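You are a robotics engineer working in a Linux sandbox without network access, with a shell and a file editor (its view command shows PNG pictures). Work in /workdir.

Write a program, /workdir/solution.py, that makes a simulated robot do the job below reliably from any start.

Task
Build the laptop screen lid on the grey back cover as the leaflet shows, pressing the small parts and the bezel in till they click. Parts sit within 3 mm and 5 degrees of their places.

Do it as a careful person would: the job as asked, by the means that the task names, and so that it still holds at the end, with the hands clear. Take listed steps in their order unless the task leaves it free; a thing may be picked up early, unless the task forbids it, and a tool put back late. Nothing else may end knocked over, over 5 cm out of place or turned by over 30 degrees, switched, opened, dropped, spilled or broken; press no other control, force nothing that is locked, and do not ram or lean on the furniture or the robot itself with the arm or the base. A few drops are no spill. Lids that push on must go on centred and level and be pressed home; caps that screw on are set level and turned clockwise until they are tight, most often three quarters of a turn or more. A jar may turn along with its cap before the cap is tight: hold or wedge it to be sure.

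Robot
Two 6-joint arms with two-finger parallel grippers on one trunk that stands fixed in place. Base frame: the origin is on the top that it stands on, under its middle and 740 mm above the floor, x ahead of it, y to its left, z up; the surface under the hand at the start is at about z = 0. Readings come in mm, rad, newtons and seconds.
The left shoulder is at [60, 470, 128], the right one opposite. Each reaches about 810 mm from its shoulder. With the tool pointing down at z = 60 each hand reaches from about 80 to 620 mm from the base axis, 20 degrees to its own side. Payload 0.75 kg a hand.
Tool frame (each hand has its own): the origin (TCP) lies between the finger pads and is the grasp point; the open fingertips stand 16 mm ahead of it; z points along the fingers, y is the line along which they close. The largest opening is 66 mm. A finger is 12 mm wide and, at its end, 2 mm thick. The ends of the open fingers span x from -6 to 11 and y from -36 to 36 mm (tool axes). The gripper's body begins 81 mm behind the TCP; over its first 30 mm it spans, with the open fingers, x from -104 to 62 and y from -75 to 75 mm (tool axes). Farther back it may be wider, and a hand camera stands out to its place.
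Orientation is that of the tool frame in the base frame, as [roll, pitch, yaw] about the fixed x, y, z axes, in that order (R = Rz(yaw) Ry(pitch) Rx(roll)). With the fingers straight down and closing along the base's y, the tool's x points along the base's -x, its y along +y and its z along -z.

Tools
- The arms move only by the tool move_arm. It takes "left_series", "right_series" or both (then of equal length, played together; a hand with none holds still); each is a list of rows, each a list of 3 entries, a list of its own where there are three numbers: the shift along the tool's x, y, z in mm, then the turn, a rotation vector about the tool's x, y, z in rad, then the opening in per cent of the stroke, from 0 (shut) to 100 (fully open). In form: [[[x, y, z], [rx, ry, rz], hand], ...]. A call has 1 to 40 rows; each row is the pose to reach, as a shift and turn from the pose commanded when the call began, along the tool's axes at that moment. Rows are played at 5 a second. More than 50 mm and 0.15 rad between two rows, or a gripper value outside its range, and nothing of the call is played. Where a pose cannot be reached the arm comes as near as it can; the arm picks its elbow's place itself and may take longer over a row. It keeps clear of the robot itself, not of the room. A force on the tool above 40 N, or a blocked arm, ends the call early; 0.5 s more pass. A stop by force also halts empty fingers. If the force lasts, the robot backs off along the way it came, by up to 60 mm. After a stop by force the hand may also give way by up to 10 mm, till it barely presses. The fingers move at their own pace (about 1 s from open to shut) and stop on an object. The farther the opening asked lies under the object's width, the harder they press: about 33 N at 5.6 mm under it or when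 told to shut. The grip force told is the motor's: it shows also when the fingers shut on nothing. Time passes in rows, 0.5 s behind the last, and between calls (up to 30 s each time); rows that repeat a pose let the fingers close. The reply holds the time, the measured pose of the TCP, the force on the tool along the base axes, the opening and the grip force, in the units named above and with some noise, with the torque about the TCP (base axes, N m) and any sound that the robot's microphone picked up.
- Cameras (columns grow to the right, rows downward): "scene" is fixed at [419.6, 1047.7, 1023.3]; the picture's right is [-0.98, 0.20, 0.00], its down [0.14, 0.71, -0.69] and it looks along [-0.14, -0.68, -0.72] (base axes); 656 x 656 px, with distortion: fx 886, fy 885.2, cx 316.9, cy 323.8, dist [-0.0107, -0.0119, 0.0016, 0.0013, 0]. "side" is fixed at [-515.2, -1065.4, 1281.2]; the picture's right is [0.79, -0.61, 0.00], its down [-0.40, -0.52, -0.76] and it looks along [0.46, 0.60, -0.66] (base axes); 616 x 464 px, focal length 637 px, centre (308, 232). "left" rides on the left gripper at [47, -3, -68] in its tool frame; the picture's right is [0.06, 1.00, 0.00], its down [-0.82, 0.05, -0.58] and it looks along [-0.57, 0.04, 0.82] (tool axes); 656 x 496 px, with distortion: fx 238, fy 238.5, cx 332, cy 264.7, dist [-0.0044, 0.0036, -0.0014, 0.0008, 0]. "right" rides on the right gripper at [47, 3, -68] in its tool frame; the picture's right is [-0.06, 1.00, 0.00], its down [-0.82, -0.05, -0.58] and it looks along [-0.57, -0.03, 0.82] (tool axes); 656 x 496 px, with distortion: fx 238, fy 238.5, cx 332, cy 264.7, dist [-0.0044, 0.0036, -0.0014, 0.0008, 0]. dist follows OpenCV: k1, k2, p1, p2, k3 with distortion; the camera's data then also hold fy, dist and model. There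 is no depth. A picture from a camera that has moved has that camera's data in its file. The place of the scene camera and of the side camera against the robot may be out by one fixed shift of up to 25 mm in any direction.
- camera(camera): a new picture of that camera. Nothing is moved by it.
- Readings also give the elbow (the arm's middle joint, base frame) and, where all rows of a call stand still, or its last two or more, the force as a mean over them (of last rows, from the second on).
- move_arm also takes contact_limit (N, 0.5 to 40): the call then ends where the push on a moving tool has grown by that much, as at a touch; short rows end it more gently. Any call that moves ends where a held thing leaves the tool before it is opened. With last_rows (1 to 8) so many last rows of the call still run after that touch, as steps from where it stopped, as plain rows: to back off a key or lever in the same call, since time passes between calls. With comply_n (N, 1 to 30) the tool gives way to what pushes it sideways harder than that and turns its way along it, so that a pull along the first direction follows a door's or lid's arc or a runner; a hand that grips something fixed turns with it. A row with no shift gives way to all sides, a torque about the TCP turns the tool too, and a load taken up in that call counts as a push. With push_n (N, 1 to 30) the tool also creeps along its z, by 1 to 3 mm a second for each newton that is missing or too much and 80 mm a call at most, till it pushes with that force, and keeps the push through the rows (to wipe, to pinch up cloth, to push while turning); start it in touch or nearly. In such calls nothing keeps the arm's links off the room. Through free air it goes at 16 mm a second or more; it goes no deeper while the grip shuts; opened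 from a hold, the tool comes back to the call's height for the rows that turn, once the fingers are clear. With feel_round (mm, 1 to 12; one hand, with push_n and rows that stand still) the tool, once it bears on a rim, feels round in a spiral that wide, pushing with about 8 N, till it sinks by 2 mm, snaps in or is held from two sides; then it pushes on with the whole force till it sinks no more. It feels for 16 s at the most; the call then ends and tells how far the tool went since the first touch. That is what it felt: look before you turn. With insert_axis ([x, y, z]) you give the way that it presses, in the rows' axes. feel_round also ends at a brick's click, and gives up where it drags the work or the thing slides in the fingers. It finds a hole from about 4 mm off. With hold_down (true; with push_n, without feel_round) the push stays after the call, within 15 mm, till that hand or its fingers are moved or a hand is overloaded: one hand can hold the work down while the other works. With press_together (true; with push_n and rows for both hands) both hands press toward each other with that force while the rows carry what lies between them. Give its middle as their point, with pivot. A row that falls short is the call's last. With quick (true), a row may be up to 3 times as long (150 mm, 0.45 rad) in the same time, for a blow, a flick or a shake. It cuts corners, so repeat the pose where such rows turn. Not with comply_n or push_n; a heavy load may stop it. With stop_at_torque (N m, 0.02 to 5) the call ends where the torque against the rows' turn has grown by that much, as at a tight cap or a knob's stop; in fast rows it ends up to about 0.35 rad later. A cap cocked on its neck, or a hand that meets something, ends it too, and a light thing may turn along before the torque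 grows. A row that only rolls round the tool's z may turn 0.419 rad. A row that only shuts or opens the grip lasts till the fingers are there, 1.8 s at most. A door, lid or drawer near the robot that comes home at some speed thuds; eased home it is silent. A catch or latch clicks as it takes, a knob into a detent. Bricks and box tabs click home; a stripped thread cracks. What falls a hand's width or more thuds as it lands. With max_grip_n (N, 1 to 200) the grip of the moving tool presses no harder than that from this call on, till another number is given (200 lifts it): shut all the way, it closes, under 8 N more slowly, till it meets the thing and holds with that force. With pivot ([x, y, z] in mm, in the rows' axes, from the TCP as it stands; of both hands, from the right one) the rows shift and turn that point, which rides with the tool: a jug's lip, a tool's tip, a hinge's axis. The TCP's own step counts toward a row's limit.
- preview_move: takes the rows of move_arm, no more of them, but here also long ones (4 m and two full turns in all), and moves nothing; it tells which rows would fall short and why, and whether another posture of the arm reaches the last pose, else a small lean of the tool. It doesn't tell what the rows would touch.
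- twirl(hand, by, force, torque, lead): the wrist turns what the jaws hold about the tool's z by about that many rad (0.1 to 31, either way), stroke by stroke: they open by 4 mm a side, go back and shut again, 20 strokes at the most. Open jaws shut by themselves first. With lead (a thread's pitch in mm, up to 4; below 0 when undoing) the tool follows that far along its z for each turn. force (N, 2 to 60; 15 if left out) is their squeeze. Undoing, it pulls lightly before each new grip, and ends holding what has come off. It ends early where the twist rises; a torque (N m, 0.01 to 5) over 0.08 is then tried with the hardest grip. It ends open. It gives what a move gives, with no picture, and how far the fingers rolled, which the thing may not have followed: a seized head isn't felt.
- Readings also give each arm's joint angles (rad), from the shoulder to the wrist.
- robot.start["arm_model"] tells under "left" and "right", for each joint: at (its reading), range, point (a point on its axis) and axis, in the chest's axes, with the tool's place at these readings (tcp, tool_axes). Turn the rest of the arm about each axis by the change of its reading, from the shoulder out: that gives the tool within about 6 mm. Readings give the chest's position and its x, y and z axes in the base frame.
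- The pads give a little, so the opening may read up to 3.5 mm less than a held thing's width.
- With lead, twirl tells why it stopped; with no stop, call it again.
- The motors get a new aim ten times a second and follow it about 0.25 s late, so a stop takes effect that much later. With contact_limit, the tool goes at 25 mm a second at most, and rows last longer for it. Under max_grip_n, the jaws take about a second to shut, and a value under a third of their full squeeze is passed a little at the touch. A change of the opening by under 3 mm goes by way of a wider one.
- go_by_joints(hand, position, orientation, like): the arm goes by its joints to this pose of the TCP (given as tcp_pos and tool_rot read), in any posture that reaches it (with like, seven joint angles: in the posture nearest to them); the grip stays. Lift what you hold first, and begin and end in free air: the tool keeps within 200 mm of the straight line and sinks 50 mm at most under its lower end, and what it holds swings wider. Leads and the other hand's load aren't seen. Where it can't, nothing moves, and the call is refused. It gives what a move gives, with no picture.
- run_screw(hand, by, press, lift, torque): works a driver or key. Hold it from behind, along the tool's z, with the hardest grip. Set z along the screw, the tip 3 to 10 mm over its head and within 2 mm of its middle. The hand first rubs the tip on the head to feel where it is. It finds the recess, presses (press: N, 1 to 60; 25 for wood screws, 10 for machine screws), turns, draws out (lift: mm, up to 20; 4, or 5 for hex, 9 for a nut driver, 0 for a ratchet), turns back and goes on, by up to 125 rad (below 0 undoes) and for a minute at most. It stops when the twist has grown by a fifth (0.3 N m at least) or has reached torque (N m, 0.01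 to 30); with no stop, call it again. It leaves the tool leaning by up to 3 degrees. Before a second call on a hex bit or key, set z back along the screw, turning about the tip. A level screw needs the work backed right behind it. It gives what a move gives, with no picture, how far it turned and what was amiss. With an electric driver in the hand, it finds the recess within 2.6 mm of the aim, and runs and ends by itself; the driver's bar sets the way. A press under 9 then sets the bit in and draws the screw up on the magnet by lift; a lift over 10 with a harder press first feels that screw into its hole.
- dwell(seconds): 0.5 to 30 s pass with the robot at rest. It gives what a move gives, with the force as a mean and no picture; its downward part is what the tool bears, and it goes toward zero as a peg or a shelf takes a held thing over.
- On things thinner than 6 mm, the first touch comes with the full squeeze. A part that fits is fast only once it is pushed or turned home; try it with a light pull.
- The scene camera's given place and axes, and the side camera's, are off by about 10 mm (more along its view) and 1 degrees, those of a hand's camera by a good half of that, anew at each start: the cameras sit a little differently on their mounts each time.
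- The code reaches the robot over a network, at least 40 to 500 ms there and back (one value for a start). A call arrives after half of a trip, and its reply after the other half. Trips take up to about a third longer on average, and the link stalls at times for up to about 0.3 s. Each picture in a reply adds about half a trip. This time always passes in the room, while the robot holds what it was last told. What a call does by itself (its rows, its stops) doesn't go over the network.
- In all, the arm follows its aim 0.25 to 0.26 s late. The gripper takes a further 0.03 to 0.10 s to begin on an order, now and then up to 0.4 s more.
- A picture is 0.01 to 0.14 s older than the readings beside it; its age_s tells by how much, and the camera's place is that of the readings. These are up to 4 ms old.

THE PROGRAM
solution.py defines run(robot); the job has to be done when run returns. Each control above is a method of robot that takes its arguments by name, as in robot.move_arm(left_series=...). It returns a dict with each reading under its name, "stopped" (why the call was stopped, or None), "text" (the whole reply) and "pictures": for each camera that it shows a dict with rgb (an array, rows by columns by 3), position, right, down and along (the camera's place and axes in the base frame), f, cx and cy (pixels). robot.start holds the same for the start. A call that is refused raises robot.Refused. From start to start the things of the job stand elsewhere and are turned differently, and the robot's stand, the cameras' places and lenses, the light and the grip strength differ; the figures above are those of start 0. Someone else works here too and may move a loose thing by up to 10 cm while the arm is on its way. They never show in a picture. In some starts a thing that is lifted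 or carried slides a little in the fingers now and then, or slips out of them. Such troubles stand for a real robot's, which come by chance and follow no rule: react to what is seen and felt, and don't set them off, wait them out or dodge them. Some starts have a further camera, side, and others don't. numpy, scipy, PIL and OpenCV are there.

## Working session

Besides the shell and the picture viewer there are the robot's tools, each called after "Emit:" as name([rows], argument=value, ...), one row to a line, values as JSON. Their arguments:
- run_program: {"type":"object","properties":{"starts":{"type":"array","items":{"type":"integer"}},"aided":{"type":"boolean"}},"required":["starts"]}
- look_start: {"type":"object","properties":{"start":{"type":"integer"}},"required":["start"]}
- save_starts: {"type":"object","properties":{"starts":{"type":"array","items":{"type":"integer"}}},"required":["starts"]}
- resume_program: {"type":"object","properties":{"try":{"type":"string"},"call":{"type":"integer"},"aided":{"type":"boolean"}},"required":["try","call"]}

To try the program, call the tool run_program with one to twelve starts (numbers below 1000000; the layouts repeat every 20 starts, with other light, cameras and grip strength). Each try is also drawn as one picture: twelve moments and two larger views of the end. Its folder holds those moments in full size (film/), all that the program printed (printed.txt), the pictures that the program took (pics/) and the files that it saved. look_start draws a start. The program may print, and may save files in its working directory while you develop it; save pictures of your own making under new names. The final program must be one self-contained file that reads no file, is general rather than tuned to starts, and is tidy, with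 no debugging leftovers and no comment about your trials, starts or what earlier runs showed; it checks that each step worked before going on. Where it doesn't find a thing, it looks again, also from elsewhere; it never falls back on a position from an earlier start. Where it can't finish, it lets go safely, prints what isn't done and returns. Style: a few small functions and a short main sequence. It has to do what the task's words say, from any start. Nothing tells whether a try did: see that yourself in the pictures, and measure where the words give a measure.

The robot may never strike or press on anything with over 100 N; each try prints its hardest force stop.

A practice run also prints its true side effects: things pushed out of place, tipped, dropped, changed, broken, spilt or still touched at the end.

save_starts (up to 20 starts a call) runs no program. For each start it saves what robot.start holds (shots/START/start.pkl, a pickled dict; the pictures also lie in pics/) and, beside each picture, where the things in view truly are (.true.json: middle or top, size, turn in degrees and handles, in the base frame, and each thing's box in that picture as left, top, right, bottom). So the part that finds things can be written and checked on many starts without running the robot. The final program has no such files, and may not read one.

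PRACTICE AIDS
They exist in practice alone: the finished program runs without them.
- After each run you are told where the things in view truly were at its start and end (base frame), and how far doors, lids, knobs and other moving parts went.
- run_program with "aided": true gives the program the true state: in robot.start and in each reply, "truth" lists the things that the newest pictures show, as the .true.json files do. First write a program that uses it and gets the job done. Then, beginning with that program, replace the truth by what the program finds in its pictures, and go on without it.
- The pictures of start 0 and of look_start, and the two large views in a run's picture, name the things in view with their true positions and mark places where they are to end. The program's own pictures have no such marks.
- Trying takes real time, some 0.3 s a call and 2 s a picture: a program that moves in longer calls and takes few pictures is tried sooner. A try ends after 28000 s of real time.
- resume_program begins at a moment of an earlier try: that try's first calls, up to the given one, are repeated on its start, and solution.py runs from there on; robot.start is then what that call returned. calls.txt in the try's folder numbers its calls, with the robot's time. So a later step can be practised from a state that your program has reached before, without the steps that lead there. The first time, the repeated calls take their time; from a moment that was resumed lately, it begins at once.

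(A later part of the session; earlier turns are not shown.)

View /workdir/view/v1.png

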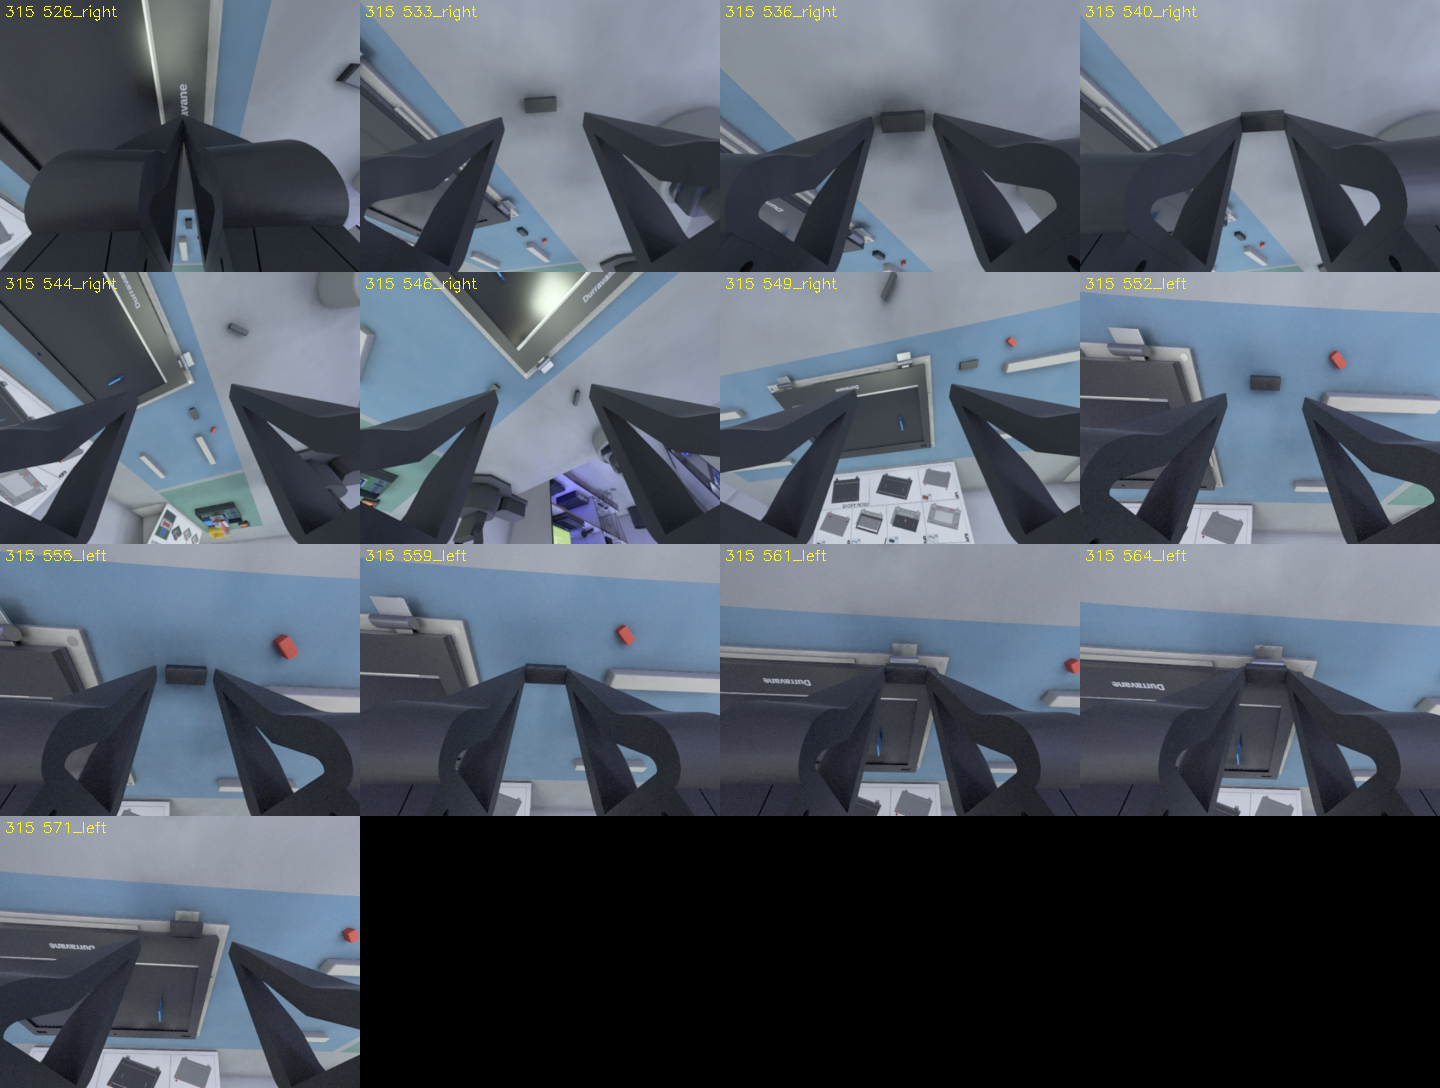

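View /workdir/view/v2.png

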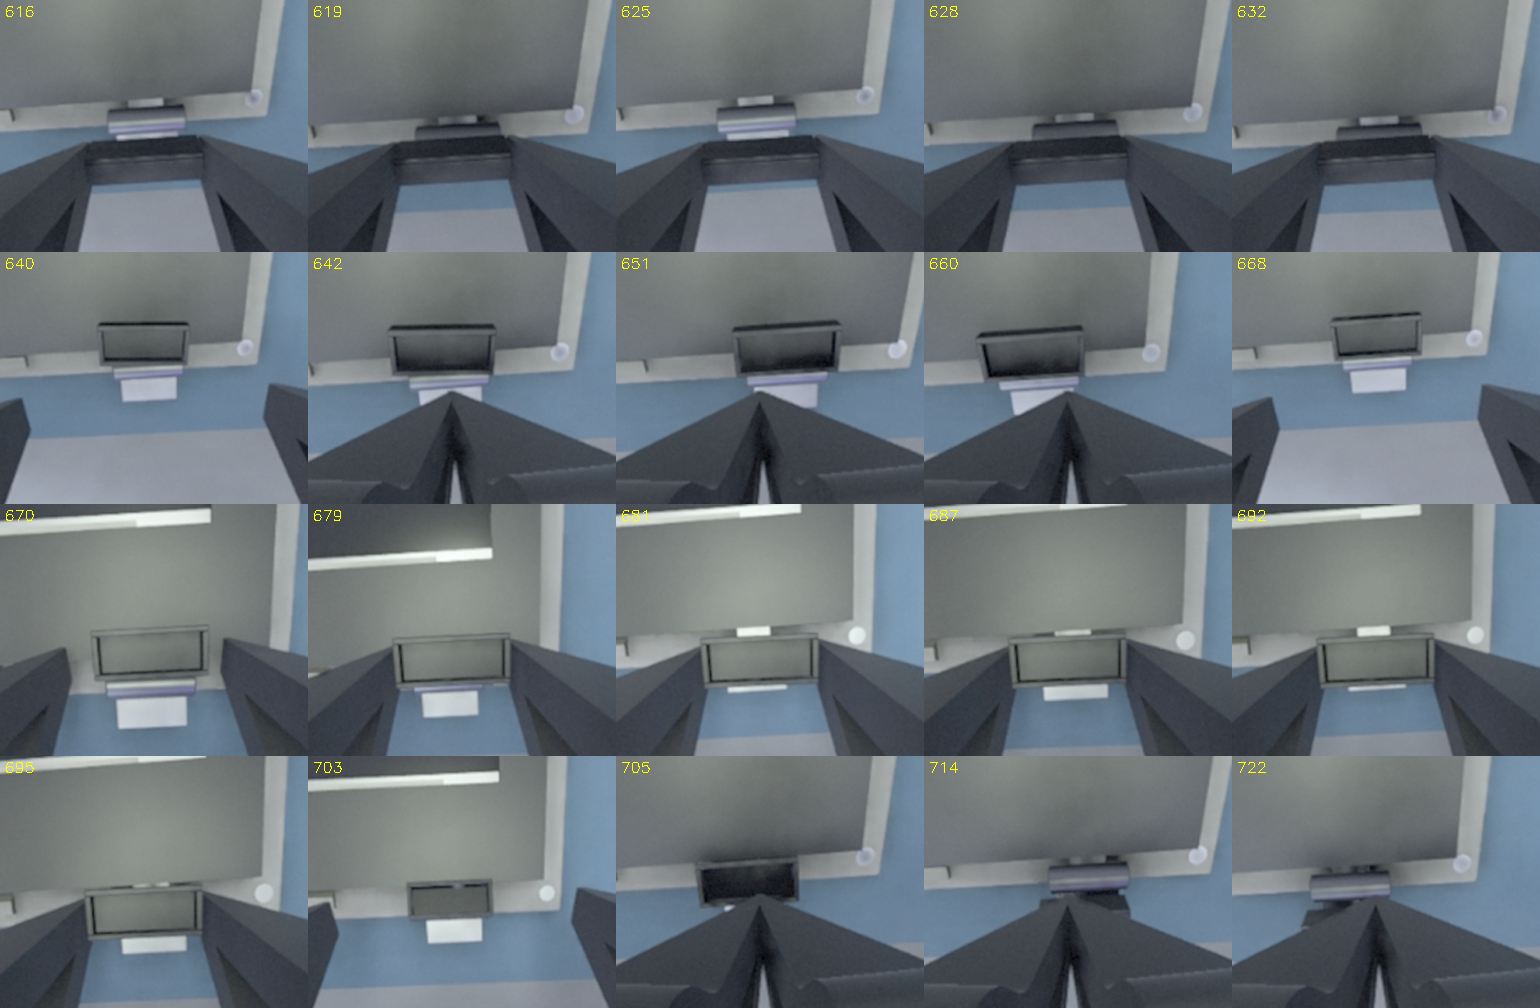

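```bash
cd /workdir; cat src/35_things.py
```

```text
# ---------------------------------------------------------------- the things of the job

BEIGE, GREY, FOIL, FOAM, MAT = (180, 175, 170), (80, 80, 92), (170, 170, 175), (45, 45, 50), (75, 110, 145)
BLACK, SILVER, CREAM = (35, 35, 38), (160, 160, 165), (190, 185, 170)
SATIN, GLASS = (62, 62, 68), (44, 44, 48)  # black, but glossy: either may show brighter than the other
COPPER, GOLD, RED, PINK = (205, 125, 60), (170, 135, 50), (175, 45, 45), (205, 85, 125)
GREEN, BLUE, WHITE = (35, 95, 65), (30, 80, 150), (205, 205, 210)
STEEL = (-2, -2, -2)  # mirrors its surroundings, so it may show in any colour
FLOOR = 9.  # the inside of the cover, above the table
BOTH = (1, -1)

ORDER = ('left hinge', 'right hinge', 'aerial', 'aerial', 'microphone', 'webcam', 'catch', 'clip', 'clip',
         'panel', 'bezel', 'cap', 'cap', 'bumper', 'bumper')
# length, width, height and the seats (x, y, z) on the cover
SMALL_PARTS = {
    'aerial': (36, 9, 6, [(91.4, 85.3, FLOOR), (91.4, -85.3, FLOOR)]),
    'microphone': (16, 9, 6, [(91.4, 46.1, FLOOR)]),
    'webcam': (54, 9, 6, [(91.4, 0, FLOOR)]),
    'catch': (12, 9, 6, [(91.4, -46.1, FLOOR)]),
    'clip': (18, 12, 7, [(-88.6, 55, FLOOR), (-88.6, -55, FLOOR)]),
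    'cap': (30, 13, 8, [(-110.7, 112, FLOOR + 3), (-110.7, -112, FLOOR + 3)]),
    'bumper': (16, 7, 8, [(90, 126, FLOOR + 5), (90, -126, FLOOR + 5)]),
}


def cover_boxes():
    def raised(x0, x1, y0, y1, height, colour=GREY):
        return x0, x1, y0, y1, FLOOR, FLOOR + height, colour
    boxes = [(-102.5, 102.5, -145, 145, 5.7, FLOOR, GREY), raised(-50, 60, -85, 85, .2, FOIL),
             raised(99.5, 102.5, -145, 145, 2), raised(-102.5, -99.5, -104, 104, 2)]
    for s in BOTH:
        boxes += [raised(x, x + 12, s * 91, s * 102, 1.2, COPPER) for x in (-30, 30)]
        boxes += [raised(x, x + 24.8, s * 107.6, s * 128.4, 1.6, FOAM) for x in (-67.3, 47.7)]
        boxes += [raised(-89.9, -87.3, s * y - 1.3, s * y + 1.3, 5, GOLD) for y in (100.2, 124.2)]
        boxes += [raised(-102.5, 102.5, s * 142, s * 145, 2), raised(-102.5, -99.5, s * 120, s * 145, 2),
                  raised(82.8, 84.8, s * 105, s * 119, 5.2), raised(-76.4, -77.8, s * 71, s * 85, 5.2),
                  raised(30, 54, s * 134.6, s * 137, 5.2)]
    for length, width, _, seats in SMALL_PARTS.values():
        a, b = width / 2 + 1.35, length / 2 + 1.35
        for (x, y, z), s in itertools.product(seats, BOTH):
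            if z == FLOOR:
                boxes += [raised(x + s * a, x + s * (a + .7), y - b + 1, y + b - 1, 1.9),
                          raised(x - a + 1, x + a - 1, y + s * b, y + s * (b + .7), 1.9)]
    return boxes


def nest_shape():
    """The nest with the cover in it. The slopes from its fences down to the cover show no edges."""
    boxes, slopes = [(-113.2, 113.2, -155.7, 155.7, .7, 5.7, BEIGE)], []
    for s in BOTH:
        boxes += [(s * 104.7, s * 109.5, -65.2, 65.2, 5.7, 9.5, BEIGE), (-46.3, 46.3, s * 147.2, s * 151.9, 5.7, 9.5, BEIGE)]
        slopes += [(s * 102.5, s * 104.7, -65.2, 65.2, 5.7, 9.4, GREY), (-46.3, 46.3, s * 145, s * 147.2, 5.7, 9.4, GREY)]
    return Shape(boxes + cover_boxes(), 3.5, rounded=slopes)


def hinge_shape(s):
    """The left (s = 1) or right hinge, with its origin between the two holes."""
    return Shape([(-7.9, 7.9, -s * 19.8, s * 27.8, 0, 1.7, STEEL), (-18, -7.9, -6, 6, 0, 1, STEEL),
                  (-36, -23, -11, 11, 0, .8, STEEL), (7.9, 105.5, s * 24, s * 27.8, 0, 5.2, STEEL)], 1.5,
                 rounded=[(-25, -16, -13, 13, .5, 8.5, STEEL)], rings=[(0, 12, 1.7, 2.4), (0, -12, 1.7, 2.4)])


def panel_shape():
    return Shape([(-79, 79, -134, 134, 0, 2.9, SILVER), (-69.3, 76.3, -131, 131, 2.9, 3, GLASS),
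                  (-79, -69.3, -110.5, 110.5, 2.9, 3, CREAM)]
                 + [(-9, 15, s * 84.5, s * 86.1, 3, 22, BLUE) for s in BOTH], 2.5)


def bezel_shape():
    plates, skirts = [(-101, -69.8, -143.5, 143.5), (75.8, 101, -117.7, 117.7)], []
    for s in BOTH:
        plates += [(-69.8, 75.8, s * 128.8, s * 143.5), (75.8, 101, s * 134.3, s * 143.5),
                   (75.8, 86.1, s * 117.7, s * 134.3), (93.8, 101, s * 117.7, s * 134.3)]
        skirts += [(s * 101, s * 102.5, -145, 145), (-101, 101, s * 143.5, s * 145)]
    pockets = [(86.1, 93.8, s * 117.7, s * 134.3, 5.5, 6, GREY) for s in BOTH]
    return Shape([(*plate, 8.5, 9, SATIN) for plate in plates] + [(*skirt, 2.6, 9, SATIN) for skirt in skirts], 2.5,
                 rounded=pockets)


def small_shape(kind, colour, *marks, rings=()):
    """A small part, with marks (x0, x1, y0, y1, colour) on its top. Its rounded edges make it look a little smaller."""
    length, width, height = np.subtract(SMALL_PARTS[kind][:3], (.4, .4, .2))
    return Shape([(-width / 2, width / 2, -length / 2, length / 2, .2, height, colour)]
                 + [(*mark[:4], height, height + .05, mark[4]) for mark in marks], rings=rings)


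SHAPES = {
    'nest': nest_shape(),
    'tapes and pads': Shape([box for box in cover_boxes() if box[6] in (COPPER, FOAM)], 3.5),
    'left hinge': hinge_shape(1), 'right hinge': hinge_shape(-1), 'panel': panel_shape(), 'bezel': bezel_shape(),
    'hinge leaf': Shape([(-36, -28, -11, 11, 0, .8, STEEL)], 1.5),
    'aerial': small_shape('aerial', BLACK, (-3.8, 3.8, -16.7, 16.7, COPPER)),
    'webcam': small_shape('webcam', GREEN, (-3, 3, 10, 22, FOIL), (-3, 3, -22, -10, FOIL), (-4, 4, -4, 4, FOAM)),
    'microphone': small_shape('microphone', PINK, rings=[(0, 0, 5.8, 1.5)]), 'catch': small_shape('catch', GOLD),
    'clip': small_shape('clip', WHITE), 'cap': small_shape('cap', BLACK), 'bumper': small_shape('bumper', RED),
    'long bar': Shape([(-7.5, 7.5, -110, 110, 0, 12, BEIGE)], 2.5),
    'short bar': Shape([(-7.5, 7.5, -60, 60, 0, 12, BEIGE)], 2.5),
    'leaflet': Shape([(0, 328, -210, 210, -3, 0, WHITE)], 6),
    'mat': Shape([(-140, 140, -200, 200, -1, 0, MAT)], 100),
}
```

```bash
cd /workdir && cat src/60_bench.py src/70_plan.py
```

```text
# ---------------------------------------------------------------- what is known of the bench

LARGE = ('panel', 'bezel')


def overlap(one, other):
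    """Whether two sightings claim the same room."""
    if norm(one.place - other.place) > 220:
        return False
    return any((a.gaps(carry(b.pose, small_stencil(b.kind)[0])) < 2).mean() > .25 or
               (a.kind == b.kind and norm(a.place - b.place) < 14) for a, b in ((one, other), (other, one)))


class Bench:
    """The two arms and the things round them. The nest, as it was first seen, fixes the frame for all."""

    def __init__(self, robot):
        self.sounds = []  # the snaps and pops heard with the present part
        self.arms = [Arm(robot, side, self.sounds) for side in SIDES]
        self.nest = self.move = self.hold = None
        self.loose, self.built, self.scenery = [], [], []
        self.clues = []  # places worth a look when something is missing
        self.astray = set()  # the kinds of parts that got out of the fingers and may lie on top of others
        self.failed = []  # the moves that went wrong with the present part
        self.misfits = 0  # how often the present part was let go in its seat to no avail
        self.pressings = 0  # how often it was then pressed in vain
        self.searches = 0  # how often the whole bench was searched for it in vain
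        self.covered = {}  # for the panel and the bezel: their first place, and the points they have covered all along
        self.strange = np.zeros((0, 4))  # balls over things that are no part of the job

    def other(self, arm):
        return self.arms[arm is self.arms[0]]

    def clicks(self):
        """How many more parts hold than before: each snaps as it goes home, and pops if it comes out again."""
        return self.sounds.count('snap') - self.sounds.count('pop')

    def clicked(self):
        return self.clicks() > 0

    def sightings(self, *kinds):
        return sorted((thing for thing in self.loose if thing.kind in kinds), key=lambda thing: -thing.clarity)

    def credible(self, kind):
        """The sightings that are clear enough to be tried again, after the moves that failed on them."""
        return [thing for thing in self.sightings(kind) if kind in LARGE or
                thing.clarity * .75 ** sum(norm(move.origin[:3, 3] - thing.place) < 15 for move in self.failed) >= 1]

    def things(self, but=None):
        return [thing for thing in [self.nest] + self.built + self.loose + self.scenery if thing not in (None, but)]

    def bodies(self):
        return self.things() + [(SHAPES['mat'], self.nest.pose)]

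    def mast(self):
        return np.mean([arm.calibration.base() - arm.shoulder for arm in self.arms], 0) * [1, 1, 0]

    def pillars(self):
        bases = [base_balls(arm.calibration.base()) for arm in self.arms]
        return np.vstack([carry_balls(pose(self.mast()), MAST_BALLS), self.strange] + bases)

    def is_over_lid(self, place):
        return self.nest.spans(place[None], 10)[0]

    def holds_place(self, places):
        """Whether things of the job can lie at these places."""
        beside_nest = abs(carry(inv(self.nest.pose), places)[..., :2] + [50, 0]) < [350, 580]
        clear = [norm((places - arm.calibration.base())[..., :2], axis=-1) > 118 for arm in self.arms]
        clear.append(norm((places - self.mast())[..., :2], axis=-1) > 50)
        return beside_nest.all(-1) & np.all(clear, 0) & (places[..., 0] > -30)

    def get_bearings(self, arm, view, joints, doubt=1., tries=1, least=(.5, 50)):
        """Where the tips were in the view, by the lid in it, or None. The arm's calibration learns from it."""
        tips, lid = view.camera @ inv(arm.mount), [self.nest] + self.built
        spread = spread_of(2, 1, .008, .008) * doubt ** 2
        fit = fit_bodies(view, lid, [body for body in self.bodies() if body not in lid], tips[:3, 3], spread, tries,
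                         (20, 10, 5, 3) if doubt > 1 else (12, 6, 3))
        #> note_fix(self, arm, view, fit, tips)
        if fit.score < least[0] or fit.support < least[1]:
            return None
        if fit.support > 140:
            arm.calibration.learn(joints, inv(fit.motion) @ tips, inv(inv(fit.spread) - .9 * inv(spread)))
        return inv(fit.motion) @ tips

    def look(self, arm, sure=False):
        """A new view from the hand, with the hand's pose put right by the lid. With sure, the lid has to show."""
        view = arm.view()
        if self.hold:
            self.hold.follow()
        least = (.3, 15) if sure else (.42, 50) if self.is_over_lid(arm.tips()[:3, 3]) else (.6, 100)
        tips = self.get_bearings(arm, view, arm.joints, 1, 3 if sure else 1, least)
        if tips is None and sure:
            tips = self.get_bearings(arm, view, arm.joints, 2, 12)
            if tips is None:
                raise Trouble('the lid does not show as it should')
        if tips is not None:
            arm.correct(tips)
            view.camera = tips @ arm.mount
        if self.hold:
            self.hold.follow()
        return view

    def measure(self, thing, views, tries):
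        """Fits the thing to one view after the other, and tells the mean score."""
        scores = []
        for view in views:
            scores.append(thing.measure(view, self.bodies(), tries).score)
            thing.loosen(np.diag([.3, 3, .7, .004, .002, .001]) ** 2, thing.place)  # a view along the lid tells little of y
        return np.mean(scores)

    def check_large(self, view):
        """Follows the loose panel and bezel in a view from near by, and forgets one that has gone from its place."""
        eye = view.camera[:3, 3]
        for thing in self.sightings(*LARGE):
            if thing.gaps(eye[None])[0] < 170 and view.shows(thing.points()).any():
                thing.loosen(spread_of(2.5, 1, .006, .006), eye)
                fit = thing.measure(view, self.bodies(), 3, least=.62)
                if 0 < fit.score < .3 and fit.support > 80 * fit.score:
                    self.forget(thing)

    def find_on_top(self, view, kind):
        """The things of a kind that lie on the lid, the panel or the bezel."""
        supports = [thing for thing in self.things() if thing.kind in LARGE + ('nest',)]
        hiding = [thing for thing in self.built if thing.kind not in LARGE] + [(SHAPES['tapes and pads'], self.nest.pose)]
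        return find_small(view, [kind], hiding, supports,
                          lambda places: np.any([thing.spans(places, 8) for thing in supports], 0), supports)

    def confirm(self, thing, again):
        """Takes in a new sighting of a thing. On the lid that tells little of the height, so it only counts if it agrees."""
        alike = again.pose[:3, 0] @ thing.pose[:3, 0]
        reversed_ends = thing.kind in SMALL_PARTS and alike < 0
        if not self.is_over_lid(thing.place):
            thing.pose, thing.spread = again.pose @ flat(0, 0, 0, np.pi * reversed_ends), again.spread
        elif (-alike if reversed_ends else alike) < np.cos(rad(14)):
            return
        thing.clarity = max(thing.clarity, again.clarity)

    def notice(self, views):
        """Takes in the things that the views show. Of sightings that claim the same room, the clearest stays."""
        for kind in LARGE:
            if not any(thing.kind == kind for thing in self.things()):
                self.loose += find_large([view for view in views if view.camera[2, 3] > 160], kind, self.scenery)
        large = [thing for thing in self.things() if thing.kind in LARGE]
        hiding, fresh = [self.nest] + self.built + self.scenery + large, []
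        kinds = [kind for kind in LOOKS if kind not in ORDER or kind in ORDER[len(self.built):]]
        for view in views:
            fresh += find_small(view, kinds, hiding, large, self.holds_place)
            for kind in self.astray.intersection(kinds):
                fresh += self.find_on_top(view, kind)
        fresh.sort(key=lambda thing: -thing.clarity)
        for thing in self.sightings(*LOOKS):
            again = next((new for new in fresh if new.kind == thing.kind and overlap(new, thing)), None)
            if again:
                self.confirm(thing, again)
        kept = []
        for thing in sorted(self.sightings(*LOOKS) + fresh, key=lambda thing: -thing.clarity):
            if not any(overlap(thing, other) for other in kept):
                kept.append(thing)
        self.loose = self.sightings(*LARGE) + kept
        #> note_loose(self, views)

    def strike_off(self, thing):
        self.loose = [other for other in self.loose if other is not thing]

    def forget(self, thing):
        self.strike_off(thing)
        self.clues.append(thing.place)

    def clearance(self, arm, path):
        """How near the hand and its load come to anything along a path of joint angles."""
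        riding, load = np.vstack([finger_balls(round(arm.opening))[::2], HAND_BALLS]), None
        if self.hold and self.hold.arm is arm:
            load, points = self.hold.thing, self.hold.points(60)
            riding = np.vstack([riding, np.c_[points, .04 * norm(points, axis=1)]])
        other = self.other(arm)
        pillars, things = np.vstack([self.pillars(), carry_balls(other.tips(), HAND_BALLS)]), self.things(load)
        stations = [carry_balls(arm.tips(joints), riding) for joints in path]
        beside = [gap_to_balls(balls, pillars) for balls in stations]
        unavoidable = max(20 - min(beside[0], beside[-1]), 0) if load else 0
        return min([min(beside) + unavoidable] + [gap_to_bodies(balls, things) for balls in stations])

    def off_base(self, arm, tips):
        """That pose of the tips, drawn outward if their load would lie under or over the arm's base plate."""
        if not (self.hold and self.hold.arm is arm):
            return tips
        nearest = min((carry(tips, self.hold.points(1000)) - arm.calibration.base()) * [1, 1, 0], key=norm)
        return pose(nearest * max(135 / norm(nearest) - 1, 0)) @ tips

    def travel(self, arm, goal, pace=1.):
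        """Takes the tips to the goal: up, round the shoulder as low as is safe, and down."""
        arm.local = np.zeros(6)
        start, ways = arm.tips(), []
        ends = [self.off_base(arm, end) for end in (start, goal)]
        for height, radius in ((45, None), (65, None), (45, 380), (65, 380), (105, None), (105, 380), (170, 330)):
            first, last = (pose(UP * max(height - end[2, 3], 0)) @ end for end in ends)
            swing = arm.swing(first, last, radius)
            ways.append((self.clearance(arm, swing) - len(ways) / 2,
                         arm.line(start, ends[0], first) + swing + arm.line(last, ends[1], goal)))
            if ways[-1][0] > 16:
                break
        #> say('travel', arm.side, showp(goal), np.round([way[0] for way in ways]), 'off', [round(norm((a - b)[:3, 3])) for a, b in zip(ends, (start, goal))])
        arm.follow(max(ways, key=lambda way: way[0])[1], pace)

    def park(self, arm):
        rest = arm.outward(215, 0, 200)
        if norm(arm.tips()[:3, 3] - rest[:3, 3]) > 60:
            self.travel(arm, rest @ flat(0, 0, 0, np.clip(-arm.joints[5], -1.6, 1.6)))

    def go(self, arm, goal, pace=1.):
        self.park(self.other(arm))
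        self.travel(arm, goal, pace)
# ---------------------------------------------------------------- planning a move

Move = collections.namedtuple('Move', 'cost arm thing grasp width opening origin goal')
HOVER = 40.  # how high over a thing the hand stops to look at it
ROOMS = ((6, 0), (4, 1.5))  # how far each finger may stand off a thing before it grips, and the cost of that


def level_grasps(kind):
    """The ways to hold a thing: the tips' pose in its frame, its width there and a cost."""
    if kind == 'hinge leaf':
        return [(flat(-37, 0, -2.5, np.pi), 22, 0), (flat(-38, 0, -2.5), 22, 3)]
    if 'hinge' in kind:
        return [(flat(-20.5, 0, 2.5, np.pi), 26, 0), (flat(-20.5, 0, 2.5), 26, 1)]
    if kind == 'panel':
        return [(flat(3, s * 85.3, 7, yaw), 2, 0) for s in BOTH for yaw in (0, np.pi)]
    if kind == 'bezel':
        return [(flat(-86, 0, 6, s * np.pi / 2), 33, 0) for s in BOTH]
    length, width, height, _ = SMALL_PARTS[kind]
    height -= 4.2 if kind == 'bumper' else 3.4
    by_the_ends = [(flat(0, 0, height, yaw), length, 1.5 if kind == 'cap' else 3) for yaw in (0, np.pi)]
    return by_the_ends + [(flat(0, 0, height, s * np.pi / 2), width, 0) for s in BOTH if kind != 'cap']


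def grasps(kind):
    """The level grasps, and the same with the hand leaning, which reaches farther."""
    for (grasp, width, cost), lean in itertools.product(level_grasps(kind), (0, 10, -10, 20, -20, 30, -30, 38)):
        leaning = grasp @ pose((-3 * rad(lean), 0, 4 * abs(np.sin(rad(lean)))), rot_y(rad(lean)))
        yield leaning, width, cost + (lean / (22 if lean > 0 else 15)) ** 2


def reach_cost(arm, tips):
    if tilt_of(tips) > rad(45) or not all(arm.reaches(pose(UP * height) @ tips, .05) for height in (0, HOVER)):
        return np.inf
    joints = arm.joints_for(tips)
    return 6 * max(LOWEST[2] + .5 - joints[2], 0) + 3 * max(abs(joints[5]) - 2.6, 0)


def crowding_cost(bench, arm, tips, opening, things):
    """A cost that grows as the fingers and the hand come near the things and the robot's own mast and feet."""
    fingers, hand = carry_balls(tips, finger_balls(round(opening))), carry_balls(tips, HAND_BALLS)
    pillars = bench.pillars()
    near = min(gap_to_bodies(fingers, things), gap_to_balls(fingers, pillars) - 4)
    far = min(gap_to_bodies(hand, set(things + bench.built)), gap_to_balls(hand, pillars),
              gap_to_balls(hand, base_balls(arm.calibration.base())) / 3,
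              gap_to_balls(link_balls(arm.shoulder, arm.joints_for(tips)), MAST_BALLS))
    return (max(6 - near, 0) / 2) ** 2 + (max(20 - far, 0) / 6) ** 2


def hovers_over(arm, tips):
    return norm(difference(pose(UP * HOVER) @ tips, arm.tips()) * [1, 1, 1, 50, 50, 50]) < 22


def plan_move(bench, thing, goals, hovering=None):
    """The cheapest way to take the thing to one of the (pose, cost) goals, or None. An arm that hovers there keeps the job."""
    best = Move(40, *[None] * 7)
    for arm, (grasp, width, cost) in itertools.product([hovering] if hovering else bench.arms, grasps(thing.kind)):
        cost += reach_cost(arm, thing.pose @ grasp) + (arm is hovering and not hovers_over(arm, thing.pose @ grasp))
        for move in bench.failed:
            likeness = move.grasp[:3, 1] @ grasp[:3, 1]
            cost += 1.5 * (move.arm is arm and likeness > .9) + 1.2 * (abs(likeness) > .9 and thing.kind in SMALL_PARTS)
        if cost >= best.cost:
            continue
        cost, opening = min((cost + extra + crowding_cost(bench, arm, thing.pose @ grasp, width + 2 * room, bench.things(thing)),
                             width + 2 * room) for room, extra in ROOMS)
        for goal, goal_cost in goals:
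            if cost + goal_cost < best.cost and cost + goal_cost + reach_cost(arm, goal @ grasp) < best.cost:
                total = cost + goal_cost + reach_cost(arm, goal @ grasp)
                total += crowding_cost(bench, arm, goal @ grasp, width, bench.scenery)
                best = min(best, Move(total, arm, thing, grasp, width, opening, thing.pose, goal), key=lambda move: move.cost)
    return best if best.arm else None


def thing_on_top(bench, thing, move):
    """The loose panel or bezel, if it lies over the thing or leaves the fingers no room."""
    for large in bench.sightings(*LARGE):
        if large is not thing and (thing.kind not in LARGE or large.place[2] > thing.place[2]):
            if large.gaps(thing.points(100)).min() < 2:
                return large
            if move and thing.kind not in LARGE:
                if gap_to_bodies(carry_balls(thing.pose @ move.grasp, finger_balls(move.opening)), [large]) < 2:
                    return large
    return None


def spots_aside(bench, thing, centre, span, keep_off):
    """(pose, cost) goals round the centre where the thing keeps off the others and off the (points, weight) given."""
    pillars = bench.pillars()
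    feet = [carry(flat(x, y, 0, angle), (radius, 0, 0)) for x, y, _, radius in pillars[pillars[:, 2] < 1]
            for angle in np.arange(0, 6.2, 1.05) if norm((x, y) - centre[:2]) < 400]
    lid = carry(bench.nest.pose, np.mgrid[-128:113:8j, -155:155:12j, 0:1].reshape(3, -1).T)
    groups = keep_off + [(np.vstack([lid] + feet + [other.points(100) for other in bench.scenery]), 30)]
    groups += [(other.points(60 if other.kind in LARGE else 12), 10 if other.kind in LARGE else 2)
               for other in bench.loose if other is not thing and not ('bar' in other.kind and thing.kind == 'bezel')]
    near = 1.5 * span + norm(thing.shape.size) / 2 + 30
    groups = [(points[norm((points - centre)[:, :2], axis=1) < near], weight) for points, weight in groups]
    points, weights = zip(*[group for group in groups if len(group[0])])
    starts, points = np.cumsum([0] + [len(group) for group in points[:-1]]), np.vstack(points)
    spots = []
    for yaw in yaw_of(bench.nest.pose) + rad(np.arange(0, 360, 30)):
        turned = []
        for shift in itertools.product(np.linspace(-span, span, 19), repeat=2):
            spot = Thing(thing.kind, flat(*(centre[:2] + shift), centre[2], yaw))
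            crowding = np.maximum(1 - np.minimum.reduceat(spot.gaps(points), starts) / 28, 0) ** 2
            turned.append((spot.pose, crowding @ weights + norm(shift) / 150 + abs(wrap(yaw - yaw_of(thing.pose))) / 3))
        spots += sorted(turned, key=lambda spot: spot[1])[:4]
    return spots
```

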